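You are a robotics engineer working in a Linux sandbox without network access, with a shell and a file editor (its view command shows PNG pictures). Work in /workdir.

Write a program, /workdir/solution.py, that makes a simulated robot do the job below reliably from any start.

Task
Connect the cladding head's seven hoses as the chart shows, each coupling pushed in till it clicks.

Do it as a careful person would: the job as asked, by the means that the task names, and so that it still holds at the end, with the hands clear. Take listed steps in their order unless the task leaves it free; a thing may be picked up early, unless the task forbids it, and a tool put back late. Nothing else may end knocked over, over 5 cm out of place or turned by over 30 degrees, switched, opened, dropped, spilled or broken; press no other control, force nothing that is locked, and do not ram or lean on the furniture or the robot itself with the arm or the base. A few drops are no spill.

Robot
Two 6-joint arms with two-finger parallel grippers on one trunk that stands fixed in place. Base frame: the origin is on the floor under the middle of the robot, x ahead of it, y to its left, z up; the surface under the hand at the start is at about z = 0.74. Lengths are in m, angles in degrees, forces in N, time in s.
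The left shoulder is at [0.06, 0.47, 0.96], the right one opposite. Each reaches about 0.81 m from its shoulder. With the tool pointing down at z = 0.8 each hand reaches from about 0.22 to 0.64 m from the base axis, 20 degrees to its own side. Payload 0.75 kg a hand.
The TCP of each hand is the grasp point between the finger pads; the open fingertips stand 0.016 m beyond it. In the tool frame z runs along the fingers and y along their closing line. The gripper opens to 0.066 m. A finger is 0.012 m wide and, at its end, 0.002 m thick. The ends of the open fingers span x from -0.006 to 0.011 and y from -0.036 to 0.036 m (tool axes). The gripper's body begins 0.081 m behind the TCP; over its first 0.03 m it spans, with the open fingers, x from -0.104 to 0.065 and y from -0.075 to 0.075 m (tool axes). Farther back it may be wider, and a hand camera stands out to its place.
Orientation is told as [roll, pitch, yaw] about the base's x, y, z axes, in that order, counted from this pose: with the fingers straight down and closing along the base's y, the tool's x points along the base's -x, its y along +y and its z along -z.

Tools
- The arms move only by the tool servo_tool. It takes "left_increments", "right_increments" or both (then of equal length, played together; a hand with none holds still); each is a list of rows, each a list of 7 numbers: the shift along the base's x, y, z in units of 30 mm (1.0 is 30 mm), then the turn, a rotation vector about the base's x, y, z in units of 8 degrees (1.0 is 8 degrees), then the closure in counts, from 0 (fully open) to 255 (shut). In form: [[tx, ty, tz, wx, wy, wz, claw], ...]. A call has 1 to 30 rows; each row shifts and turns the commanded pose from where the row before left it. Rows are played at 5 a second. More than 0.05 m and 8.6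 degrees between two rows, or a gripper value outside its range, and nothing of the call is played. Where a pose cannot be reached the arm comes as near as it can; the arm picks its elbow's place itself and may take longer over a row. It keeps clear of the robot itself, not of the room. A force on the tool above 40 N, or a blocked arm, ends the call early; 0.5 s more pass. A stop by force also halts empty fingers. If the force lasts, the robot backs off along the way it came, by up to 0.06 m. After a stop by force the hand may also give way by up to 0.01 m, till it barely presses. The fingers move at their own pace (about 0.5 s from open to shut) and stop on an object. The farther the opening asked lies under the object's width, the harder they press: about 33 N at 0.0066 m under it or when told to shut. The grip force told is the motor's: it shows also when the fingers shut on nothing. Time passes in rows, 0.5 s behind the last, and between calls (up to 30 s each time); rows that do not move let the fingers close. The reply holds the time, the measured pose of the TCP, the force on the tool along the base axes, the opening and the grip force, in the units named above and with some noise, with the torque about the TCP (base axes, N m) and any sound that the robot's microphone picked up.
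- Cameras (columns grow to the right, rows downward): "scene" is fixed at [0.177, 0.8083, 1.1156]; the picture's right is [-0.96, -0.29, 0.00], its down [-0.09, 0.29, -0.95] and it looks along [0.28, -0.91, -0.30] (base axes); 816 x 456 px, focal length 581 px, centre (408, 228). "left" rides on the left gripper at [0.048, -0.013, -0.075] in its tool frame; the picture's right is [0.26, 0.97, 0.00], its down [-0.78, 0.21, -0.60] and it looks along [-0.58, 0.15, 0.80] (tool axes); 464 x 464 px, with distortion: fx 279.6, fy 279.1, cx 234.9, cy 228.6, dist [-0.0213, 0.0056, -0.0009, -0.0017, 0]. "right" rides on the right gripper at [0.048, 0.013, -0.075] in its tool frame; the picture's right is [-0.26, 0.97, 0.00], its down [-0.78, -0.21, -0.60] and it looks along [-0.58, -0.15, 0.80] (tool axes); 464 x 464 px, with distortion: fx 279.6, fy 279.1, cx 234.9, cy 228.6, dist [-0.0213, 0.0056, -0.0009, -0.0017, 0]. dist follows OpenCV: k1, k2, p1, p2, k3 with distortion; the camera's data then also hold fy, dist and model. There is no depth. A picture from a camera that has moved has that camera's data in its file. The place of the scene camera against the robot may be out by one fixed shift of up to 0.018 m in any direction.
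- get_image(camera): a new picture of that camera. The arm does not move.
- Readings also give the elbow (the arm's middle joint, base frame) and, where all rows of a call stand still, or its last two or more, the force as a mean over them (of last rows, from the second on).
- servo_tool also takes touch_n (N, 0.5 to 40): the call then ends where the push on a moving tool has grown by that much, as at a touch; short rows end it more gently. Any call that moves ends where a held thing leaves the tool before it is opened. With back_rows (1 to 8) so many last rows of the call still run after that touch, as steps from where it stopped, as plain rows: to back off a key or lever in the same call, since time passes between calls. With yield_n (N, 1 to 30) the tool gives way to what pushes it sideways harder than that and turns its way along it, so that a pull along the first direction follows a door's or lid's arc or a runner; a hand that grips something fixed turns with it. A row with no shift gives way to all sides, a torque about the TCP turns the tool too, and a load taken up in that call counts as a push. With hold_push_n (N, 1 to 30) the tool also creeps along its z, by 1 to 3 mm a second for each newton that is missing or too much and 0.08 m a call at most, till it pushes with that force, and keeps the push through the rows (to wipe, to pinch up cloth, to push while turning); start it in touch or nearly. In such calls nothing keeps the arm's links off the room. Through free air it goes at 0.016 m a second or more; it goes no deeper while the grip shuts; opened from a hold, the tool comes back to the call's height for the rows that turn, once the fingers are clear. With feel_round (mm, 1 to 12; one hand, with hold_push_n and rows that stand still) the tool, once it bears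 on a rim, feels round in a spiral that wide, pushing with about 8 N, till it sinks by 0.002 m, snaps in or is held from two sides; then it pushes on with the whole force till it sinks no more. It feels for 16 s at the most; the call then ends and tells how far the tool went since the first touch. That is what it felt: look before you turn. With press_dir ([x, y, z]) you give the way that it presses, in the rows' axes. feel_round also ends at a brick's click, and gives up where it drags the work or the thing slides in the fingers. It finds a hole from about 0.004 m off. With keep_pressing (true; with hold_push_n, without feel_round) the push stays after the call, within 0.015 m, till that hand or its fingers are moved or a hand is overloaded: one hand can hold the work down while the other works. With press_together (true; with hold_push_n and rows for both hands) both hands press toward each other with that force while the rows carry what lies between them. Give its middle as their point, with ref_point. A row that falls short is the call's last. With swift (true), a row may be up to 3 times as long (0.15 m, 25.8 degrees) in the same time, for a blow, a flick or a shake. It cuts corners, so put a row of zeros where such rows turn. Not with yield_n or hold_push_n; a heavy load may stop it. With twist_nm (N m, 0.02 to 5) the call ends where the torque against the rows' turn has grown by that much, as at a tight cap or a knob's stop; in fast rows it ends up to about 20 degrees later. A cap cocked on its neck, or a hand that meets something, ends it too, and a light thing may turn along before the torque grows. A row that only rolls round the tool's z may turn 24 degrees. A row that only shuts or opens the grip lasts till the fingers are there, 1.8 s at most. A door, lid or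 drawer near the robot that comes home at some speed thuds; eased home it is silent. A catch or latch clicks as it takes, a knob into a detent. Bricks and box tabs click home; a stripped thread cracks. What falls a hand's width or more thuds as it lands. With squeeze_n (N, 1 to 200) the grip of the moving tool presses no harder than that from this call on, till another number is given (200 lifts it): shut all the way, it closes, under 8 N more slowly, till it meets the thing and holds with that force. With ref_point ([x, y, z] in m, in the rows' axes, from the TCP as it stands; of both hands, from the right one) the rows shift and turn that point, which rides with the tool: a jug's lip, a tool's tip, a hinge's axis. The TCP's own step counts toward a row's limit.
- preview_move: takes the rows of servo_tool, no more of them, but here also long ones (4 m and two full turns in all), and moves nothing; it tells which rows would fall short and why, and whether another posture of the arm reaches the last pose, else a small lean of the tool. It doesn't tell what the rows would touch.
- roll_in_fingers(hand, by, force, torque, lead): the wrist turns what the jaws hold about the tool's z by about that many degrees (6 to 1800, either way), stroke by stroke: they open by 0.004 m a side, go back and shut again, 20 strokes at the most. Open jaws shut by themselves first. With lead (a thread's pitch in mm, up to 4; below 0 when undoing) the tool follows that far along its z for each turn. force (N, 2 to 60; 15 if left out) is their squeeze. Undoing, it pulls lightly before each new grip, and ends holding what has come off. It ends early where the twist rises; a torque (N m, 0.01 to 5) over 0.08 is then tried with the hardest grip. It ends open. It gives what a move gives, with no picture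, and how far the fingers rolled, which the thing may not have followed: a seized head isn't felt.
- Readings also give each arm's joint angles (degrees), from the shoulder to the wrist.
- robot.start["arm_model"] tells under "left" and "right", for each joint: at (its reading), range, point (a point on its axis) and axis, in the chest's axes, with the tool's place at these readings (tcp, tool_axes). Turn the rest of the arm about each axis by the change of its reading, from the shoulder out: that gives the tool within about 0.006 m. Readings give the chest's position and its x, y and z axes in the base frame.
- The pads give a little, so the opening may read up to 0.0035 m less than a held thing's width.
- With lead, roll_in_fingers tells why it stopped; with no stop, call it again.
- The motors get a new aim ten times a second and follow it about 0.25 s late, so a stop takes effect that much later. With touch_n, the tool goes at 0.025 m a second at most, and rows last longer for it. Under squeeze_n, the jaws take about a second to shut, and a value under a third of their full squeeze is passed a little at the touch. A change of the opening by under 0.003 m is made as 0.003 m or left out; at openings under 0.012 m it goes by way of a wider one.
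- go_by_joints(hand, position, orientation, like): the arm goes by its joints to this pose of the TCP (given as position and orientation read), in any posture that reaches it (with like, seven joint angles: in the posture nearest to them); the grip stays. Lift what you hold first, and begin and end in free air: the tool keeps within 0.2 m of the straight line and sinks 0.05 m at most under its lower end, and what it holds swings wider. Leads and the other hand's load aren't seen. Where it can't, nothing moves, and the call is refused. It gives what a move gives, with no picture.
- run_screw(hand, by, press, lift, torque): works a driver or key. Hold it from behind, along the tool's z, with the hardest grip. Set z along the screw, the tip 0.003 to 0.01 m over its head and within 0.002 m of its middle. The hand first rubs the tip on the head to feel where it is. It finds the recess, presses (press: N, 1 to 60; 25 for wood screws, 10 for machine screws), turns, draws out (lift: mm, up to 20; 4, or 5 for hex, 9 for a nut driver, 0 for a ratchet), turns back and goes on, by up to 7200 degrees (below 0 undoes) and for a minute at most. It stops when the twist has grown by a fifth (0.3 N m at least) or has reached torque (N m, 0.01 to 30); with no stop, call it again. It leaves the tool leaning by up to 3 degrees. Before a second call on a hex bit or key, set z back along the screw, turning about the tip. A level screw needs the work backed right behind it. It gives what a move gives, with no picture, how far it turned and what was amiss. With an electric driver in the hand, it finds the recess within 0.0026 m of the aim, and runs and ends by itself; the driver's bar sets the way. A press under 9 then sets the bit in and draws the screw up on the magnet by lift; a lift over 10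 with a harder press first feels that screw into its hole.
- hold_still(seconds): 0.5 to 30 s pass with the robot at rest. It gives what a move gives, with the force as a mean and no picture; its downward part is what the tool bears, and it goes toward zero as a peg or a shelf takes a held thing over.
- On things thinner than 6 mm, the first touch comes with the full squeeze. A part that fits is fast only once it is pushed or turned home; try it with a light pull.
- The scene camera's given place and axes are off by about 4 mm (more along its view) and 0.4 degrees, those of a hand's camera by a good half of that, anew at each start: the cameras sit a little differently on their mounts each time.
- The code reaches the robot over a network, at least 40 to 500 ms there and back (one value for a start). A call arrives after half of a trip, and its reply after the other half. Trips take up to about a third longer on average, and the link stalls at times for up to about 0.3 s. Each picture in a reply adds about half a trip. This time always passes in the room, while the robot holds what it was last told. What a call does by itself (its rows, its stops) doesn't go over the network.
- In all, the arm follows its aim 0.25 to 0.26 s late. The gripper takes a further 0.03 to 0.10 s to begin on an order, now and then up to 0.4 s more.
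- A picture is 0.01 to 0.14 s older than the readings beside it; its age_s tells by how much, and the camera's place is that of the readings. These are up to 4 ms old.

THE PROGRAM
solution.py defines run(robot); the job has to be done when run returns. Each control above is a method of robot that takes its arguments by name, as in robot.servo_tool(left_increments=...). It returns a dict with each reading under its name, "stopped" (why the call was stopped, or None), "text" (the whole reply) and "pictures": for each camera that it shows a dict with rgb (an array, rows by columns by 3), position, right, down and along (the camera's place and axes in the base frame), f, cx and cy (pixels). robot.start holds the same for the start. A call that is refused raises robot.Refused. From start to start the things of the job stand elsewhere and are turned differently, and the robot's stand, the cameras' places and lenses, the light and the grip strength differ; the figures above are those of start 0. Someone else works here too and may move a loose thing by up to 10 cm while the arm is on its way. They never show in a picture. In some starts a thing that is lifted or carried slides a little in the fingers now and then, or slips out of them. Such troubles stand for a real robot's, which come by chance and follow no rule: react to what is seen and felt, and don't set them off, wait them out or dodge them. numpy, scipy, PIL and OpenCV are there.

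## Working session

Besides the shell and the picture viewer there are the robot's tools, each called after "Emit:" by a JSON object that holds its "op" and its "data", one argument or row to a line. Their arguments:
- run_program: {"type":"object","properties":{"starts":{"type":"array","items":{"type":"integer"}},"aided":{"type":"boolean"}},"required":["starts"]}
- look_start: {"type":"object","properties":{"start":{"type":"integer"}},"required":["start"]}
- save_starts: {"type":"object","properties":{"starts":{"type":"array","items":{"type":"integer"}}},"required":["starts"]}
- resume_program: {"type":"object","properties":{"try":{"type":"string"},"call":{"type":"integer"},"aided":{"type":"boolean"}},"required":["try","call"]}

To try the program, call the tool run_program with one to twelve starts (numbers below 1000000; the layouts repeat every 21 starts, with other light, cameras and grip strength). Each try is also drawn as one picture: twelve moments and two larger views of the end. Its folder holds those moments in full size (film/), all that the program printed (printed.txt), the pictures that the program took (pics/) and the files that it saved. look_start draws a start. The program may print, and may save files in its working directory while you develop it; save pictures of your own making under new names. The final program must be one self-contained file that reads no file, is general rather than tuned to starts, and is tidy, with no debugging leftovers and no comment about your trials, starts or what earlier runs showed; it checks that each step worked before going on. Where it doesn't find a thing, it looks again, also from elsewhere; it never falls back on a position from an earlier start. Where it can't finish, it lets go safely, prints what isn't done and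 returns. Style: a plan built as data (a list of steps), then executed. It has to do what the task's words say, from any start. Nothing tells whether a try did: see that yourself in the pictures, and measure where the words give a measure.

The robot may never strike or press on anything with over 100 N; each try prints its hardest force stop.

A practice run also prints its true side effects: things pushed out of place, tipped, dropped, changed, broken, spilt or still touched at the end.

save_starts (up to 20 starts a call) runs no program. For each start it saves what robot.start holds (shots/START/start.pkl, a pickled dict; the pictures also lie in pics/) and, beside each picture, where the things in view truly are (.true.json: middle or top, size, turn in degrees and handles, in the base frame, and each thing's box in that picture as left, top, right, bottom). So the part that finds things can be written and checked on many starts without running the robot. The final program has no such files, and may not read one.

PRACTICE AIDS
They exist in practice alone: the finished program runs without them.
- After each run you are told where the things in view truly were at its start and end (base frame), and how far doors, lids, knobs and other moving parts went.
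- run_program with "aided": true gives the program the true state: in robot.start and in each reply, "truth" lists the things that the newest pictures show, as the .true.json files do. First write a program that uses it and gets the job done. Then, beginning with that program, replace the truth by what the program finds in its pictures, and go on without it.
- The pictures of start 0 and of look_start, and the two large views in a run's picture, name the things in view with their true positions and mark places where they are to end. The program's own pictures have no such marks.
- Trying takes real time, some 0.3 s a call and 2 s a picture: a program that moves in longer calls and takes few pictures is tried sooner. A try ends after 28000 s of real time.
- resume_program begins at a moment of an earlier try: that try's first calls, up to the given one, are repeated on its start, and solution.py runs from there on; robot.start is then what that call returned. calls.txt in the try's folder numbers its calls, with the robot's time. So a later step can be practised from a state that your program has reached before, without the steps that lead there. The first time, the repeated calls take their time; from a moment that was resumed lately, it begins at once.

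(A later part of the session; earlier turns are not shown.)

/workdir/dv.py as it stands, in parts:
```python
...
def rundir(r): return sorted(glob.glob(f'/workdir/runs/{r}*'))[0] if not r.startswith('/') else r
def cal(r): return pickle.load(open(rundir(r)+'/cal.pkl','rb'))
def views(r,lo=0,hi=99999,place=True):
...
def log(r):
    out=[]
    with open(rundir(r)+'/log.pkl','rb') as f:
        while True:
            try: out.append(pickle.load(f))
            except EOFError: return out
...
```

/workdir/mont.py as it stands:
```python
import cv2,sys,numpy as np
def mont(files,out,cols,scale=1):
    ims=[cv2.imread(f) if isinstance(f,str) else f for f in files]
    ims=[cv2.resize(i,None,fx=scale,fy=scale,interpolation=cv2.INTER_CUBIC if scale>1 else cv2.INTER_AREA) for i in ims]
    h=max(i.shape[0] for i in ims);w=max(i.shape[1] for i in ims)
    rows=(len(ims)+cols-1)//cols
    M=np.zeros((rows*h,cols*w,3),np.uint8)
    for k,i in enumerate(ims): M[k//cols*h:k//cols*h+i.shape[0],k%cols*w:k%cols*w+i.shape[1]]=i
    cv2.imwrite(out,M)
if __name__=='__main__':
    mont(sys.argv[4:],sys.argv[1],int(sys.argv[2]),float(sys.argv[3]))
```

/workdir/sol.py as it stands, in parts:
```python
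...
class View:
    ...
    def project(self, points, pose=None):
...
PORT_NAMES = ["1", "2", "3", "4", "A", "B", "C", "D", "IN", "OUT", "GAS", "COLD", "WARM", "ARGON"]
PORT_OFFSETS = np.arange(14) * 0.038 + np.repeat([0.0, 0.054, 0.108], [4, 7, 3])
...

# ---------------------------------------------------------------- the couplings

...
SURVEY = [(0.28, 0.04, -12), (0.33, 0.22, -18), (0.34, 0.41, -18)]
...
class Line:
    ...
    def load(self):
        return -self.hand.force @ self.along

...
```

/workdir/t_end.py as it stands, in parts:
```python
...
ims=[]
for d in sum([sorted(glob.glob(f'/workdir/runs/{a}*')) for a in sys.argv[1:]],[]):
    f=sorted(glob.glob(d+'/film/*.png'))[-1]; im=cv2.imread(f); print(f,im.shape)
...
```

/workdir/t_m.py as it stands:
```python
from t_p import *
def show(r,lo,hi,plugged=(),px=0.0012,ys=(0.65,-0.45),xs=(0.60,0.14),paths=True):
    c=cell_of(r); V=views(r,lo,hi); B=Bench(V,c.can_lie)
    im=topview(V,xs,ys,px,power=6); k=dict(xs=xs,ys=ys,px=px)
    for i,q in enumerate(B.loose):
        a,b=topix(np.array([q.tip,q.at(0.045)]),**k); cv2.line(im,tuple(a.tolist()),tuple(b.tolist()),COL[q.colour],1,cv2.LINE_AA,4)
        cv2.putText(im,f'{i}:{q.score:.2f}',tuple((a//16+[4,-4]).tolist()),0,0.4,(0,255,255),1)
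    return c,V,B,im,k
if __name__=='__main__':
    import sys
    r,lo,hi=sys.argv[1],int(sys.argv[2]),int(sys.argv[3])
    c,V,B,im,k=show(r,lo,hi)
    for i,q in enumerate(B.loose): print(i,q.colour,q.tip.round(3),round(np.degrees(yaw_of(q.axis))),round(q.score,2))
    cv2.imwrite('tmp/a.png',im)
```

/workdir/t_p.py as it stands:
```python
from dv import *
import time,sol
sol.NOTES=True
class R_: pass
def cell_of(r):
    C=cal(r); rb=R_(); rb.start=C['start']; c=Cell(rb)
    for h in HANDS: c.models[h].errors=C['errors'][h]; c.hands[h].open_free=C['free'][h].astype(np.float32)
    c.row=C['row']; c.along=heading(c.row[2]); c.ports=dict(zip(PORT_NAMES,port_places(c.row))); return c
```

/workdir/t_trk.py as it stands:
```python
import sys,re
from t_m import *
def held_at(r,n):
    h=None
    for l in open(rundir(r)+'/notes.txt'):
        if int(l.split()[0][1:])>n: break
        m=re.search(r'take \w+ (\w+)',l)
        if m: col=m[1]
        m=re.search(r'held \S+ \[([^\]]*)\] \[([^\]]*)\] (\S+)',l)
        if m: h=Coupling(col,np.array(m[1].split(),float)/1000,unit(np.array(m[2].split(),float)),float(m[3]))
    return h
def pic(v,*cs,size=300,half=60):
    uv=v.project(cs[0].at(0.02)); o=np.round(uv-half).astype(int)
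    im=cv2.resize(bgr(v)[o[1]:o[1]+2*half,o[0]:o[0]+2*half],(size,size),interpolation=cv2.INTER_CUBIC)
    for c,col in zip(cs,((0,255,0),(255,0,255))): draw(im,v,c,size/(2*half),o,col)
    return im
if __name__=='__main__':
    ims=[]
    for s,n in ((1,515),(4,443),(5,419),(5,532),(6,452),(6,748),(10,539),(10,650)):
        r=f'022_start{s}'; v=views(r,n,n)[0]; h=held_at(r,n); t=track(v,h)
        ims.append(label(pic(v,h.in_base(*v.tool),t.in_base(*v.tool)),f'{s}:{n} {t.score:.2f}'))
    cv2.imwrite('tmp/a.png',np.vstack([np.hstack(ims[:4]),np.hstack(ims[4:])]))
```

```bash
cd /workdir && cat > n.sh <<'E'
#!/bin/bash
# n.sh RUN lo hi [grep pattern] [width]
awk -v a=$2 -v b=$3 '{k=substr($1,2)+0; if(k>=a&&k<=b)print}' /workdir/runs/$1/notes.txt | sed -E 's/ [0-9]+s [0-9]+r\]/]/; s/ +/ /g; s/np.float64//g' | grep -v SURVEY | grep -E "${4:-.}" | cut -c1-${5:-130}
E
chmod +x n.sh; for a in "13 686 693" "13 717 726" "14 158 169" "14 194 202" "18 929 936" "18 945 954" "16 489 496" "16 520 528"; do set -- $a; echo "== $a"; ./n.sh 028_start$1 $2 $3 "front| in \[" | sed -E 's/^\[[0-9]+\] (front|in) //' | tr '\n' ';'; echo; done; python3 - <<'E'
from dv import *
for n,name,kw,rep in log('028_start12'):
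    if n in (886,888,889,916,918,948,950): print(n,rep['right_joint angles'],rep['right_position'],rep['right_force'],rep['right_wrist_torque'])
print(cal('028_start12')['start']['arm_model']['right']['range'])
E
```

```text
== 13 686 693
[-0.9 0. 0.9] [-2.7 2.3 0.5];[ 2.2 -0. 0.2] [-12.2 4.9 3.8];
== 13 717 726
[-1.4 -0.7 0.5] [-2.9 1.3 0.5];[ 7.5 0.1 -0.7] [-2. -0.2 3.3];[ 7.3 0.2 -0.6] [-10. 3.9 -3.5];[ 7.7 0.2 -0.6] [-11.5 3.4 -0.5];[ 7.9 0.2 -0.6] [-17.1 7.9 -0.6];
== 14 158 169
[-1.1 1.2 0.9] [-3.4 -3.1 -0.3];[0.6 1.5 0.6] [-8.3 -3.1 3.7];[ 0.9 1.1 -1.8] [-6.5 -1.7 4.7];[ 3.8 -1.2 -1.3] [-5.2 0.3 -5.6];[ 5.2 -0.8 -1. ] [-13.8 -4.6 1.2];[ 6.4 -1. -1. ] [-12.9 -2.4 -1.5];[ 7.7 -0.8 -0.8] [-19.9 -7.9 0.8];
== 14 194 202
[-0.7 -0.3 0.1] [-3.5 -3. -0.4];[ 4.9 0.2 -1.5] [-2.9 1.2 3.1];[ 5.1 0. -1.6] [-6.5 -1.4 5.5];[ 5. -0.1 -1.6] [-15.7 -7.7 -1.8];
== 18 929 936
[-1.1 -0.4 1.4] [-2.7 1.2 0.7];[2.4 0.1 0.2] [-7.1 2.3 2.4];[ 3.2 -0. 0.4] [-10.6 3.2 3.8];
== 18 945 954
[-1.2 -0.4 0.5] [-3.5 1.7 0.7];[ 6.7 -0.1 1.5] [-4.3 0.7 4.9];[ 6.8 -0.2 1.4] [-9.3 2.3 7.7];[ 7. -0.5 1.5] [-14.3 4.2 5.8];[ 8.1 -0.8 1.1] [-19.7 5.8 10.2];
== 16 489 496
[-1. -0.7 0.7] [-2.3 3.9 0.3];[-0.2 -1.2 -0.2] [-8. 4.6 3.2];[-0. -1.1 -0.7] [-10.1 4.1 3.1];
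== 16 520 528
[-1. 0.9 0.7] [-2.6 2.3 0. ];[ 6.7 -0.9 -3.1] [-2.1 0.9 4. ];[ 6.7 -0.9 -3.2] [-11.9 6.3 4.2];[ 6.9 -1.2 -3.3] [-20.7 13.7 6.1];
886 [23.6, 36.0, 0.0, 84.7, 28.6, 45.4, -56.6] [0.5268, -0.1917, 0.835] [0.4, -0.2, 0.6] [-0.03, 0.04, 0.02]
888 [25.5, 35.8, 0.0, 87.8, 28.1, 38.4, -52.3] [0.5258, -0.1832, 0.8246] [-1.8, -0.3, 2.1] [-0.04, -0.09, -0.03]
889 [23.2, 27.4, 0.0, 91.9, 26.7, 43.3, -51.7] [0.513, -0.2087, 0.8742] [3.4, 1.7, -1.5] [0.0, -0.06, -0.05]
916 [27.2, 33.3, 0.0, 89.5, 10.1, 39.9, -19.2] [0.5185, -0.2086, 0.827] [-2.4, -1.6, 0.5] [-0.06, 0.07, 0.05]
918 [27.8, 34.2, 0.0, 88.8, 9.0, 38.8, -13.1] [0.5224, -0.204, 0.8234] [-1.1, 0.7, 4.0] [-0.21, -0.05, -0.16]
948 [26.7, 35.8, 0.0, 88.8, 27.0, 34.4, -52.3] [0.5276, -0.1772, 0.8223] [-0.7, -9.1, 15.9] [-0.44, -0.44, -0.21]
950 [25.6, 36.2, 0.0, 88.5, 28.8, 32.6, -54.1] [0.5397, -0.1821, 0.8228] [1.0, 0.3, 2.0] [0.0, 0.04, 0.03]
[[-175.0, 175.0], [-104.0, 70.0], [0.0, 0.0], [2.0, 178.0], [-175.0, 175.0], [-105.0, 126.0], [-175.0, 175.0]]
```

```bash
cd /workdir && python3 - <<'E'
from t_m import *
r='028_start12'
V=views(r,887,887)+views(r,917,917)+views(r,949,949)
S=[eval(l.split('SURVEY')[1]) for l in open(rundir(r)+'/notes.txt') if 'SURVEY' in l]; s=[s for s in S if s[-1]==914][0]
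c,_,B,im,k=show(r,s[0],s[-1],px=0.001,ys=(0.05,-0.414),xs=(0.764,0.3))
ims=[cv2.resize(cv2.rotate(bgr(v),cv2.ROTATE_180),(360,360)) for v in V]+[cv2.resize(im,(360,360))]
cv2.imwrite('tmp/a.png',np.hstack(ims)); print(c.ports['GAS'],c.ports['COLD'])
import json
for t in V[0].truth: 
    if 'hose' not in t['name']: print(t)
E
ls runs/028_start12/film; python3 - <<'E'
import json,glob
for f in glob.glob('/workdir/shots/12/pics/*scene*.true.json')+glob.glob('/workdir/shots/12/*.true.json'):
    for t in json.load(open(f)):
        if 'hose' not in t['name']: print(t)
E
```

```text
[ 0.5422 -0.1081  0.7775] [ 0.5435 -0.2001  0.7775]
00_0s.png
01_51s.png
02_98s.png
03_168s.png
04_265s.png
05_420s.png
06_612s.png
07_754s.png
08_930s.png
09_1206s.png
10_1482s.png
11_1770s.pngTraceback (most recent call last):
  File "<stdin>", line 4, in <module>
TypeError: string indices must be integers, not 'str'
```

View /workdir/tmp/a.png

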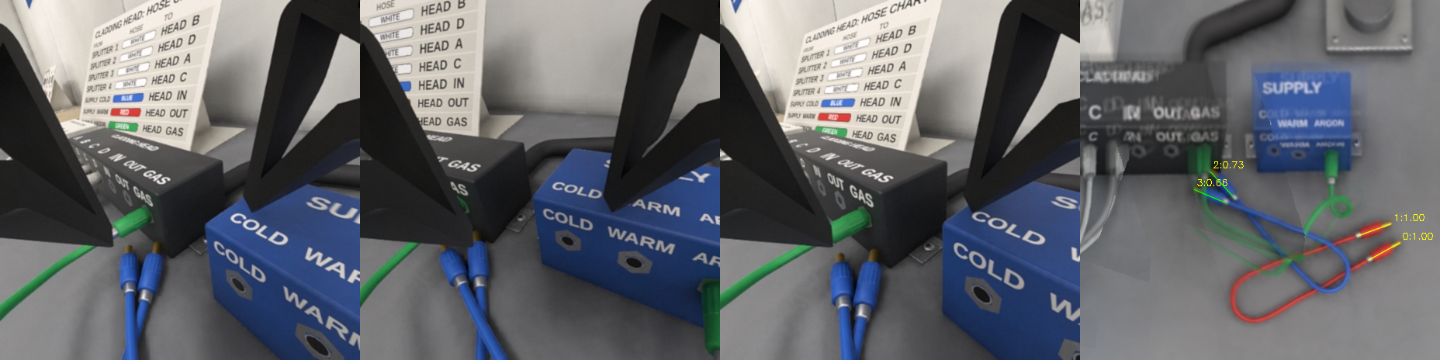

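```bash
cd /workdir && python3 - <<'E'
import json,glob
for f in sorted(glob.glob('/workdir/shots/*/pics/*scene*.true.json'))[:1]:
    d=json.load(open(f)); L=d if isinstance(d,list) else next(v for v in d.values() if isinstance(v,list))
    print({t['name'] for t in L})
E
cat > t_ent.py <<'E'
import sys,re,pickle
from t_trk import *
import sol; sol.NOTES=False
rows=[]
for d in sorted(sum([glob.glob(f'/workdir/runs/{a}*') for a in sys.argv[1:]],[])):
    c=cell_of(d); L=open(d+'/notes.txt').read().split('\n'); sl=[]
    for i,l in enumerate(L):
        m=re.match(r'\[(\d+) .* line (\w+) ',l)
        if m: nl,port=int(m[1]),m[2]; kin=np.nan; load=0
        m=re.search(r' in \[([^\]]*)\] \[([^\]]*)\]',l)
        if m: kin=float(m[1].split()[0]); load=-float(m[2].split()[0])
        m=re.match(r'\[(\d+) .*entered\? (True |False )?(\S+) .*score (\S+) feel (\w+)',l)
        if m:
            n=int(m[1])-1; V=views(d,n,n); V0=views(d,nl,nl)
            if not V: continue
            v=V[0]; T=[np.array(t['centre']) for t in v.truth if 'coupling' in t['name']]
            y0=round((c.ports['1'][1]-0.02)/0.05)*0.05+0.02; y=y0-PORT_OFFSETS[PORT_NAMES.index(port)]
            t=min(T,key=lambda t:np.linalg.norm((t-[0.527,y,0.778])*[0.3,1,1]),default=np.zeros(3))-[0.520,y,0.778]
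            def brass(v,upto):
                g=np.mgrid[0:464,0:464][::-1].transpose(1,2,0); uv=v.project(np.array([v.tool[0]+v.tool[1]@[-0.027,0,0.018]]))[0]
                near=np.linalg.norm(g-uv,axis=-1)<upto; rgb=v.rgb.astype(np.float32); b=(np.minimum(rgb[...,0],rgb[...,1])-rgb[...,2])/(rgb.max(2)+15)
                return float(((b>0.22)&near).sum())
            nxt=' '.join(L[i+1:i+3]); 
            rows.append(dict(d=d,n=n,nl=nl,port=port,true=t*1000,kin=kin,load=load,pic=float(m[3]),score=float(m[4]),feel=m[5],ok='regrip' in nxt or 'PLUGGED' in nxt,b=brass(v,32),b0=brass(V0[0],32)))
pickle.dump(rows,open('tmp/ent.pkl','wb')); print(len(rows))
E
python3 t_ent.py 022 028; python3 - <<'E'
import pickle,numpy as np
R=[r for r in pickle.load(open('/workdir/tmp/ent.pkl','rb')) if np.abs(r['true'][1:]).max()<20]
A=[r for r in R if r['ok']]; print(len(R),len(A))
for k,f in (('true',lambda r:r['true'][0]),('kin',lambda r:r['kin']),('pic',lambda r:r['pic']),('brass',lambda r:r['b']/max(r['b0'],1)),('b0',lambda r:r['b0'])): print(k,np.nanpercentile([f(r) for r in A],[0,1,5,50,95,99,100]).round(2))
for r in sorted(R,key=lambda r:r['true'][0]):
    if (not r['ok'] and (r['kin']>3 or r['true'][0]>2.5)) or (r['ok'] and r['true'][0]<6): print(r['d'][-11:],r['n'],r['port'],r['true'].round().astype(int),'kin',r['kin'],'pic',r['pic'],'sc',r['score'],'F',r['load'],'br',round(r['b']/max(r['b0'],1),2),r['feel'][0],'OK'*r['ok'])
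E
```

```text
{'red hose', 'white hose coupling', 'white hose', 'blue hose', 'blue hose coupling'}
450
331 230
true [-1.    6.    6.    7.    8.    9.71 13.  ]
kin [ 4.2   7.5   8.2   8.8   9.6  15.15 20.9 ]
pic [ 5.6   6.26  7.69  8.7   9.85 11.99 14.7 ]
brass [0.   0.   0.   0.11 0.34 0.52 1.2 ]
b0 [ 42.    48.87  67.45 166.   245.85 344.79 586.  ]
028_start13 541 C [-1  6  6] kin 9.3 pic 8.5 sc 0.21 F 4.5 br 0.97 F 
028_start14 600 C [-1 -1 -1] kin 4.0 pic -0.7 sc 0.19 F 16.3 br 0.95 F 
028_start15 989 COLD [-1  2  3] kin 4.2 pic 8.3 sc 0.27 F 15.7 br 1.2 F OK
028_start14 578 C [ 0 -1 -1] kin 5.9 pic 2.7 sc 0.1 F 10.4 br 0.94 F 
028_start17 330 B [ 0 -2  0] kin 6.5 pic 0.2 sc 0.19 F 17.6 br 0.95 F 
028_start19 644 3 [ 1 -1  5] kin 8.5 pic 7.0 sc 0.17 F 7.2 br 0.97 F OK
022_start10 604 A [ 3 -3 -4] kin -1.0 pic -2.3 sc 0.26 F 14.9 br 0.72 F 
/022_start3 640 COLD [ 3  1 -4] kin 4.1 pic 2.1 sc 0.25 F 18.6 br 0.93 F 
028_start16 753 4 [ 3  0 -2] kin 3.3 pic 3.4 sc 0.43 F 10.6 br 0.94 F 
028_start18 975 3 [ 3  1 -4] kin 4.1 pic -0.7 sc 0.59 F 17.1 br 0.79 F 
028_start13 562 C [4 3 1] kin 6.5 pic 6.1 sc 0.14 F 6.6 br 0.51 F 
028_start16 544 C [ 4 -1 -3] kin 2.6 pic 2.6 sc 0.35 F 13.9 br 0.77 F 
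028_start18 349 1 [ 4  0 -1] kin 2.8 pic 3.7 sc 0.45 F 11.7 br 0.8 F 
028_start18 935 3 [ 4  1 -1] kin 3.2 pic 5.1 sc 0.42 F 10.6 br 0.79 F 
022_start10 585 A [ 5 -1 -2] kin 6.6 pic 6.7 sc 0.17 F 24.3 br 0.55 F 
028_start18 953 3 [ 5  1 -2] kin 8.1 pic 3.6 sc 0.52 F 19.7 br 0.64 T 
022_start20 534 4 [ 6  0 -1] kin 6.3 pic 7.0 sc 0.29 F 14.7 br 0.55 T 
/022_start5 519 4 [6 0 1] kin 9.1 pic 4.2 sc 0.31 F 11.3 br 0.43 F 
028_start13 744 4 [ 6  0 -1] kin 7.0 pic 1.5 sc 0.17 F 16.1 br 0.56 F 
028_start13 759 4 [ 6 -2  1] kin nan pic 11.4 sc 0.17 F 0 br 0.0 T 
028_start15 288 2 [ 6  0 -1] kin 7.4 pic 2.0 sc 0.3 F 17.0 br 0.62 T 
028_start16 527 C [ 6  0 -2] kin 6.9 pic 6.1 sc 0.29 F 20.7 br 0.74 T 
028_start16 736 4 [ 6  0 -2] kin 7.7 pic 6.7 sc 0.33 F 21.4 br 0.58 T 
028_start18 508 B [ 6 -1 -2] kin 8.4 pic 8.1 sc 0.35 F 20.7 br 0.8 T 
028_start18 625 1 [ 6  2 -1] kin 6.2 pic 2.8 sc 0.27 F 14.9 br 0.63 T 
028_start18 994 3 [ 6  1 -1] kin 7.8 pic 1.2 sc 0.3 F 15.6 br 0.38 T 
028_start18 1094 3 [ 6  0 -1] kin 7.9 pic 7.7 sc 0.46 F 15.9 br 0.59 T 
028_start11 495 4 [ 7  0 -1] kin 7.6 pic 6.9 sc 0.37 F 14.0 br 0.35 F 
028_start12 529 C [7 0 0] kin 8.2 pic 3.9 sc 0.19 F 15.7 br 0.28 F 
028_start13 475 C [7 0 0] kin 8.5 pic 5.0 sc 0.22 F 14.4 br 0.36 F 
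028_start13 631 C [ 7  0 -1] kin 9.1 pic 7.2 sc 0.2 F 15.8 br 0.33 F 
028_start13 725 4 [ 7  0 -1] kin 7.9 pic 5.2 sc 0.19 F 17.1 br 0.47 T 
028_start15 251 2 [ 7  0 -1] kin 8.8 pic 6.7 sc 0.37 F 14.1 br 0.35 F 
028_start15 270 2 [7 0 0] kin 8.3 pic 6.4 sc 0.38 F 14.7 br 0.28 F 
028_start16 344 1 [7 0 0] kin 8.5 pic 4.2 sc 0.22 F 11.2 br 0.27 F 
028_start16 562 C [ 7  0 -1] kin 5.6 pic 5.5 sc 0.18 F 19.8 br 0.15 T 
028_start16 697 4 [ 7  0 -1] kin 9.0 pic 5.3 sc 0.27 F 14.8 br 0.31 F 
028_start16 717 4 [7 0 0] kin 8.3 pic 2.0 sc 0.14 F 16.2 br 0.17 F 
028_start16 771 4 [ 7  0 -1] kin 7.5 pic 0.8 sc 0.21 F 16.1 br 0.36 T 
028_start17 576 4 [ 7  0 -1] kin 7.2 pic 4.8 sc 0.36 F 15.2 br 0.0 F 
028_start18 385 1 [ 7  0 -1] kin 8.9 pic 8.6 sc 0.35 F 16.4 br 0.42 F 
028_start18 403 1 [ 7  0 -1] kin 7.9 pic 1.5 sc 0.3 F 15.7 br 0.53 T 
028_start18 468 B [7 0 0] kin 8.7 pic 6.6 sc 0.3 F 12.2 br 0.38 F 
028_start18 489 B [7 0 1] kin 9.1 pic 1.2 sc 0.11 F 15.6 br 0.18 F 
028_start18 1058 3 [ 7  0 -1] kin 8.8 pic 8.2 sc 0.39 F 12.1 br 0.36 F 
028_start18 1128 3 [ 7  0 -1] kin 8.6 pic 4.7 sc 0.25 F 15.1 br 0.43 T 
028_start19 404 1 [7 0 0] kin 8.6 pic 2.7 sc 0.22 F 15.0 br 0.22 F 
/028_start4 860 COLD [ 7  0 -1] kin 6.7 pic 5.5 sc 0.25 F 15.9 br 0.0 F 
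/022_start5 613 4 [8 0 0] kin 8.8 pic 6.6 sc 0.35 F 16.0 br 0.35 F 
028_start13 398 1 [8 0 0] kin 9.3 pic 5.2 sc 0.26 F 17.1 br 0.25 F 
028_start19 251 2 [8 0 0] kin 9.3 pic 5.5 sc 0.24 F 13.8 br 0.24 F 
028_start19 383 1 [8 0 0] kin 9.2 pic 8.3 sc 0.33 F 14.3 br 0.27 F 
028_start16 360 1 [9 0 0] kin 11.8 pic 6.8 sc 0.22 F 8.7 br 0.02 T 
```

```bash
cd /workdir && wc -l parts/*.py && cat parts/p00_head.py parts/p70_handling.py
```

```text
  124 parts/p00_head.py
  112 parts/p10_model.py
  126 parts/p20_chart.py
  107 parts/p30_ports.py
  253 parts/p40_couplings.py
  121 parts/p45_bench.py
  174 parts/p50_hand.py
   52 parts/p55_grasp.py
  197 parts/p60_cell.py
  256 parts/p70_handling.py
  199 parts/p80_plugging.py
  248 parts/p90_plan.py
 1969 total
"""Connects the cladding head's seven hoses as the chart shows."""
import base64
import contextlib
import itertools
import re
import zlib
from dataclasses import dataclass, field
from functools import partial
from typing import Callable

import cv2
import numpy as np
from scipy import ndimage
from scipy.optimize import least_squares, linear_sum_assignment
from scipy.spatial.transform import Rotation

TABLE_Z = 0.74
HANDS = ("left", "right")
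SIDE = {"left": 1.0, "right": -1.0}
UP = np.array([0.0, 0.0, 1.0])
TOOL_DOWN = np.diag([-1.0, 1.0, -1.0])


class Trouble(Exception):
    """A step did not work."""


# ---------------------------------------------------------------- geometry

def unit(v):
    v = np.asarray(v, float)
    return v / np.maximum(np.linalg.norm(v, axis=-1, keepdims=True), 1e-12)


def turn(v):
    """The rotation matrix of a rotation vector."""
    return cv2.Rodrigues(np.asarray(v, float))[0]


def turn_of(R):
    """The rotation vector of a rotation matrix."""
    return Rotation.from_matrix(R).as_rotvec()


def heading(yaw):
    return np.array([np.cos(yaw), np.sin(yaw), 0.0])


def yaw_of(v):
    return float(np.arctan2(v[1], v[0]))


def wrap(angle):
    return (angle + np.pi) % (2 * np.pi) - np.pi


def hand_axes(yaw, pitch, roll=0.0):
    """Tool axes with the fingers leaning ahead by pitch and rolled about the heading."""
    return turn(UP * yaw) @ turn([roll, 0, 0]) @ turn([0, -pitch, 0]) @ TOOL_DOWN


def sample(image, uv, outside=0.0):
    """Bilinear look-up of an image at pixel places of any shape."""
    flat = np.nan_to_num(uv.reshape(-1, 2), nan=-9.0).astype(np.float32)
    width = 1024
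    flat = np.vstack([flat, np.zeros((-len(flat) % width, 2), np.float32)])
    values = cv2.remap(image, flat.reshape(-1, width, 2), None, cv2.INTER_LINEAR,
                       borderValue=(outside,) * 4)
    values = values.reshape((-1,) + image.shape[2:])[:uv.size // 2]
    return values.reshape(uv.shape[:-1] + image.shape[2:])


def peak(score):
    """Column, row and height of the highest point of a score map, between pixels."""
    _, best, _, (x, y) = cv2.minMaxLoc(score)
    if not (0 < x < score.shape[1] - 1 and 0 < y < score.shape[0] - 1):
        return x, y, -1.0

    def vertex(a, b):
        return 0.5 * (a - b) / min(a - 2 * best + b, -1e-9)
    return (x + vertex(score[y, x - 1], score[y, x + 1]),
            y + vertex(score[y - 1, x], score[y + 1, x]), best)


def camera_pose(picture):
    axes = np.array([picture["right"], picture["down"], picture["along"]], float).T
    return np.array(picture["position"], float), Rotation.from_matrix(axes).as_matrix()


class View:
    """A hand camera's picture with its lens and its place in the base frame."""

    def __init__(self, picture, hand, joints):
        self.hand, self.joints = hand, joints
        self.rgb = np.ascontiguousarray(picture["rgb"])
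        self.grey = cv2.cvtColor(self.rgb, cv2.COLOR_RGB2GRAY).astype(np.float32)
        self.told = self.p, self.R = camera_pose(picture)
        self.K = np.array([[picture["f"], 0, picture["cx"]],
                           [0, picture.get("fy", picture["f"]), picture["cy"]], [0, 0, 1.0]])
        self.dist = np.array(picture.get("dist", [0.0] * 5), float)
        self.free = np.ones(self.grey.shape, np.float32)
        self.paints = self.shares = None

    def project(self, points, pose=None):
        p, R = pose or (self.p, self.R)
        c = (np.asarray(points, float) - p) @ R
        depth = np.maximum(c[..., 2], 1e-4)
        x, y = np.clip(c[..., 0] / depth, -2, 2), np.clip(c[..., 1] / depth, -2, 2)
        k1, k2, p1, p2, k3 = self.dist
        r = x * x + y * y
        gain = 1 + r * (k1 + r * (k2 + r * k3))
        u = x * gain + 2 * p1 * x * y + p2 * (r + 2 * x * x)
        v = y * gain + p1 * (r + 2 * y * y) + 2 * p2 * x * y
        return np.stack([self.K[0, 0] * u + self.K[0, 2], self.K[1, 1] * v + self.K[1, 2]], -1)

    def rays(self, uv):
        flat = cv2.undistortPoints(np.asarray(uv, float).reshape(-1, 1, 2), self.K, self.dist)
        return unit(np.c_[flat.reshape(-1, 2), np.ones(len(flat))]) @ self.R.T

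    def at_height(self, uv, z):
        rays = self.rays(uv)
        return self.p + rays * ((z - self.p[2]) / np.minimum(rays[:, 2], -1e-3))[:, None]


# ---------------------------------------------------------------- taking up, carrying and putting down

APPROACH = 0.0, 0.04
HOSE_OPENING = 0.024
# No place on a hose that is plugged at both ends is farther from those two together.
PLUGGED_REACH = 0.37


def fingers_clear(cell, p, R, opening):
    """Whether the fingers keep off the blocks and the plugged couplings."""
    points = finger_points(p, R, opening, np.arange(0, 0.07, 0.007))
    if (cell.by_blocks(points, -0.003, 0.015) & (points[:, 2] < BLOCK_TOP_Z + 0.004)).any():
        return False
    for port, coupling in cell.plugged.items():
        body = (cell.seated(port, coupling.colour).at(np.arange(0.015, 0.07, 0.005)) - p) @ R
        height = 0.016 - body[:, 2]
        if ((height > -0.009) & (np.abs(body[:, 0] - PADS[0]) < 0.014 + 0.15 * height)
                & (np.abs(body[:, 1]) < opening / 2 + 0.01 + 0.43 * height)).any():
            return False
    return True


def grasp_pose(cell, hand, coupling, grasp):
    """The cost and the tool's pose for a grasp; the cost is infinite where the hand can't get at it."""
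    held, opening, options = coupling.at(grasp.hold), grasp.left + grasp.right, []
    slope = np.degrees(np.arcsin(coupling.axis[2]))
    for pitch, roll in itertools.product((15, 21, 9, 27, 4), (0, 10, -10)):
        R = hand_axes(yaw_of(coupling.axis), np.radians(pitch + slope), np.radians(roll))
        z = max(TABLE_Z + 0.0012, held[2] - 0.0062) - finger_points(0, R, opening)[:, 2].min()
        p = held + R[:, 2] * (z - held[2]) / R[2, 2] + R[:, 1] * (grasp.left - grasp.right) / 2
        if -20 < pitch + slope < 40 and fingers_clear(cell, p, R, opening):
            options.append((grasp.cost + abs(pitch - 16) / 10 + abs(roll) / 8, p, R))
    return hand.easiest(sorted(options, key=lambda option: option[0]), APPROACH)


def reach_for(cell, hand, coupling, grasp):
    _, p, R = grasp_pose(cell, hand, coupling, grasp)
    if p is None:
        raise Trouble("the fingers can't get at the coupling")
    return p, R


def look_closely(cell, hand, coupling, grasp):
    """Looks at a loose coupling from the side and from just above. Gives its pose and the last view."""
    hand.opening, views = OPEN, []
    for heights, shifts in (((0.085, 0.06), (0.045, -0.045, 0.03, -0.03, 0.0)), ((0.04,), (0.0,))):
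        p, R = reach_for(cell, hand, coupling, grasp)
        aside, rim = np.sign(R[1, 1] * hand.side) * R[:, 1], outline(coupling.tip, coupling.axis, p + UP)[0]
        places = [p - above * R[:, 2] + shift * aside for above in heights for shift in shifts]
        hand.travel([hand.easiest((0.4 * i + 8 * (1 - hand.would_see(place, R, rim)), place, R)
                                  for i, place in enumerate(places))[1:]])
        view = hand.look()
        if views:
            found = fit_coupling(views + [view], coupling, lying_like(coupling, 0.005))
        else:
            guesses = [coupling] + [found for found in spot_couplings(view, coupling.at(MIDDLE)[2])
                                    if found.colour == coupling.colour and found.gap(coupling) < 0.014]
            found = max((fit_coupling([view], guess, lying_like(coupling, 0.0015)) for guess in guesses),
                        key=lambda found: found.score)
        note("   close", found.tip, round(found.axis[2], 2), round(found.score, 2))
        if found.score > 0.3:
            coupling = found
            views.append(view)
    if view not in views:
        raise Trouble("the coupling is no longer where it lay")
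    if abs(coupling.axis[2]) < 0.07 and abs(coupling.at(MIDDLE)[2] - LYING_Z) < 0.0035:
        coupling = fit_coupling(views, coupling, lying(spread=0.0003))
    return coupling, view


def go_down(hand, p, R):
    """Brings the open fingers down along their length to a pose."""
    for above in (0.022, 0.013, 0.005, 0.0):
        hand.step(p - above * R[:, 2], R, rows=2)
        if hand.stopped or (p - hand.p) @ R[:, 2] > above + 0.007:
            raise Trouble("the fingers met something on their way down")
    note("   down", ((hand.p - p) * 1000).round(1), hand.force)


def close_on(hand, coupling):
    """Shuts the fingers on a coupling's body and tells how it lies in them."""
    hand.grip(SHUT)
    if not BODY_WIDTHS[0] < hand.width < BODY_WIDTHS[1]:
        raise Trouble("the fingers missed the coupling's body")
    view = hand.look()
    p, R = view.tool
    axis = unit(coupling.axis - R[:, 1] * (coupling.axis @ R[:, 1]))
    between = Coupling(coupling.colour, coupling.tip - R[:, 1] * ((coupling.tip - p) @ R[:, 1]), axis)
    held = fit_coupling([view], between, lying_like(between, 0.0004)).in_tool(p, R)
    note("   held", hand.width, (held.tip * 1000).round(1), held.axis.round(3), round(held.score, 2), round(held.nipple, 2))
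    return held


def take_up(cell, hand, coupling, grasp):
    """Takes a loose coupling by its body and tells how it lies in the fingers."""
    cell.missed.append(coupling.at(MIDDLE))
    coupling, view = look_closely(cell, cell.call(hand), coupling, grasp)
    grasp = find_grasp(coupling, lambda points: sum(
        sample(shares(view)[colour], view.project(points)) for colour in COLOURS))
    note("take", hand.name, coupling.colour, coupling.tip, round(np.degrees(yaw_of(coupling.axis))), "slope", round(coupling.axis[2], 2), "score", round(coupling.score, 2), "hold", grasp.hold, round(grasp.left, 3), round(grasp.right, 3))
    hand.opening = grasp.left + grasp.right
    go_down(hand, *reach_for(cell, hand, coupling, grasp))
    held = close_on(hand, coupling)
    if held.score < 0.25 and held.nipple < 0.5:
        raise Trouble("the coupling can't be made out in the fingers")
    hand.rise()
    check_hold(hand)
    cell.missed.pop()
    return held


def check_hold(hand):
    if hand.width < BODY_WIDTHS[0]:
        raise Trouble("the coupling slipped out of the fingers")


def carrying(hand, held, tip, rise=0, yaw=0.0):
    """The cost and pose of carrying a coupling at a place, turned as little from yaw as the reach allows."""
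    options = [(inward / 15 + roll / 15 + more / 10,
                *held_pose(held, np.array(tip), yaw - hand.side * np.radians(inward), np.radians(rise + more),
                           -hand.side * np.radians(roll)))
               for inward, roll, more in itertools.product((0, 20, 40), (0, 15, 30), (0, 15, 30))]
    return hand.easiest(sorted(options, key=lambda option: option[0]))


def laying(hand, held, y, side):
    """The costs and poses that lay a hanging hose down with its free end to one side of y."""
    return [carrying(hand, held, [x, y + side * aside, z], rise) for x, aside, z, rise in
            ((0.395, 0.16, 1.175, 25), (0.395, 0.16, 1.09, 20), (0.385, 0.08, 0.995, 10), (0.405, 0.02, 0.89, 0))]


def landing(y, side):
    """About where the free end comes to lie when a hose is laid down like that."""
    return Coupling("white", np.array([0.31, y + side * 0.18, LYING_Z]), heading(side * np.pi / 2))


def hang_and_lay(hand, held, y, side):
    """Lifts a whole hose off the bench by one end, and lays its other end down to one side of y.

    At the top the held end is tipped up steeply, so that an end which lies across it slides off."""
    x0, y0, _ = held.in_base(hand.p, hand.R).tip
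    inward = hand.side * max(hand.side * y0, 0.06)
    way = [carrying(hand, held, [(x0 + 0.4) / 2, (y0 + inward) / 2, 0.97], 10),
           carrying(hand, held, [0.4, inward, 1.175], 25), carrying(hand, held, [0.4, inward, 1.21], 60)]
    down = laying(hand, held, y, side)
    hand.travel([pose[1:] for pose in way + down[:1]], speed=0.18)
    check_hold(hand)
    hand.travel([pose[1:] for pose in down[1:]], speed=0.15)
    check_hold(hand)


def carry(hand, held, y):
    """Carries the end of a hose whose other end is plugged over to y."""
    now = held.in_base(hand.p, hand.R)
    way = [carrying(hand, held, [(now.tip[0] + 0.4) / 2, now.tip[1], 0.88], yaw=yaw_of(now.axis) * 0.7),
           carrying(hand, held, [0.42, (now.tip[1] + 3 * y) / 4, 0.88])]
    hand.travel([pose[1:] for pose in way if np.isfinite(pose[0])], speed=0.15)
    check_hold(hand)


def setting_down(hand, held, place):
    return hand.easiest((roll / 15, *held_pose(held, place.tip + 0.008 * UP, yaw_of(place.axis), 0.0,
                                               -hand.side * np.radians(roll))) for roll in (0, 10, 20, 28))


def put_down(hand, held, place):
    """Lays a held coupling on the bench and lets it go."""
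    _, p, R = setting_down(hand, held, place)
    if p is None:
        raise Trouble("a place is out of reach")
    hand.travel([(p + 0.04 * UP, R), (p, R)], speed=0.1)
    hand.grip(0.026)
    hand.rise(0.08)


def passing_place(giver, bench):
    """A clear place where one hand can put a coupling down for the other."""
    ring = np.array([radius * heading(yaw) for radius in (0.008, 0.02, 0.032) for yaw in np.arange(12) * np.pi / 6])

    def cost(place):
        return (0.5 * setting_down(giver, USUAL_HOLD, place)[0] + 12 * bench.clutter(place.at(MIDDLE) + ring).mean()
                + abs(abs(place.tip[1]) - 0.09) / 0.04)
    return min((Coupling("white", np.array([x, -giver.side * y, LYING_Z]), heading(-giver.side * np.radians(35)))
                for x, y in itertools.product(np.arange(0.36, 0.45, 0.02), np.arange(0.03, 0.13, 0.015))), key=cost)


def hose_grip(cell, bench, colour):
    """The hand and the pose to grip a loose hose, as far from the blocks and from other hoses as can be."""
    places, ways = bench.stretches(colour)
    behind, aside = (cell.middle - places) @ cell.along, np.cross(UP, ways)
    costs = np.where((behind > 0.07) & (behind < 0.315) & cell.on_bench(places), -behind / 0.02, np.inf)
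    for ahead, across in itertools.product((-0.006, 0.006), (-0.016, -0.01, 0.01, 0.016)):
        costs += 2 * bench.clutter(places + ahead * ways + across * aside)
    for hose in cell.hoses:
        if hose.colour == colour and hose.count(cell.plugged) == 2:
            ends = [cell.seated(port, colour).at(FERRULE_END) for port in hose.ports]
            costs[sum(np.linalg.norm(places - end, axis=1) for end in ends) < PLUGGED_REACH] = np.inf
    for missed in cell.missed:
        costs += 5.0 * (np.linalg.norm(places - missed, axis=1) < 0.02)
    options = []
    for hand in cell.hands.values():
        poses = []
        for i, way, pitch in itertools.product(np.argsort(costs)[:120:4], (1, -1), (0, 12, -12)):
            R = hand_axes(yaw_of(way * ways[i]), np.radians(pitch))
            p = places[i] - PADS[0] * R[:, 0]
            p = p + R[:, 2] * (TABLE_Z - finger_points(p, R, HOSE_OPENING)[:, 2].min()) / R[2, 2]
            poses.append((costs[i] + abs(pitch) / 12 + abs(yaw_of(way * ways[i]) + hand.side * 0.8), p, R))
        options.append((*hand.easiest(poses, APPROACH), hand))
    _, p, R, hand = min(options, key=lambda option: option[0])
    if p is None:
        raise Trouble(f"no loose {colour} hose can be taken up")
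    return hand, p, R


def shift_hose(cell, bench, colour):
    """Lifts out a loose hose whose couplings can't be got at, and lays it down where the bench is clear."""
    hand, p, R = hose_grip(cell, bench, colour)
    note("SHIFT", hand.name, p, round(np.degrees(yaw_of(-R[:, 0]))))
    cell.missed.append(p + R @ PADS)
    cell.call(hand).opening = HOSE_OPENING
    hand.travel([(p - APPROACH[1] * R[:, 2], R)])
    go_down(hand, p, R)
    hand.grip(SHUT)
    hand.rise()
    note("   hose", hand.width)
    if not HOSE_WIDTHS[0] < hand.width < HOSE_WIDTHS[1]:
        raise Trouble("the fingers missed the hose")
    strip = np.moveaxis(np.mgrid[0.25:0.52:0.005, -0.06:0.06:0.003, 0:1], 0, -1)
    y = min(hand.side * np.arange(0.14, 0.49, 0.02), key=lambda y: (
        bench.clutter(strip + [0, y, 0]).mean() + 0.01 * abs(y) + (not cell.on_bench(np.array([0.4, y, 0])))))
    across = np.copysign(np.pi / 2, yaw_of(-R[:, 0]))
    way = [hand.easiest((i, np.array(place), hand_axes(across * share, np.radians(pitch), np.radians(roll)))
                        for i, (share, pitch, roll) in enumerate(itertools.product((1, 0.7), (0, 15, -15), (0, 15, -15))))
           for place in ((0.3, p[1], 0.88), (0.34, p[1], 1.06), (0.45, y, 1.06), (0.44, y, 0.98), (0.34, y, 0.9), (0.25, y, 0.775))]
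    note("   to", y, [round(pose[0], 1) for pose in way])
    hand.travel([pose[1:] for pose in way], speed=0.15)
    note("   hose", hand.width)
    hand.grip(HOSE_OPENING)
    hand.rise(0.08)


def let_go(cell, hand):
    """Puts down the coupling that a hand carries, opens the hand and takes it up."""
    carries = hand.opening == SHUT and hand.width > HOSE_WIDTHS[1] and hand.p[2] > TABLE_Z + 0.03
    if carries and not any(cell.at_port(hand, port) for port in cell.plugged):
        place = np.array([0.42, hand.side * max(hand.side * hand.p[1], 0.05), LYING_Z])
        with contextlib.suppress(Trouble):
            hand.step(hand.p - 0.025 * cell.along, hand.R, rows=3)
            put_down(hand, USUAL_HOLD, Coupling("white", place, heading(0.0)))
    with contextlib.suppress(Trouble):
        if hand.opening == SHUT:
            hand.grip(0.024)
        if hand.p[2] < 0.83:
            hand.rise()
```

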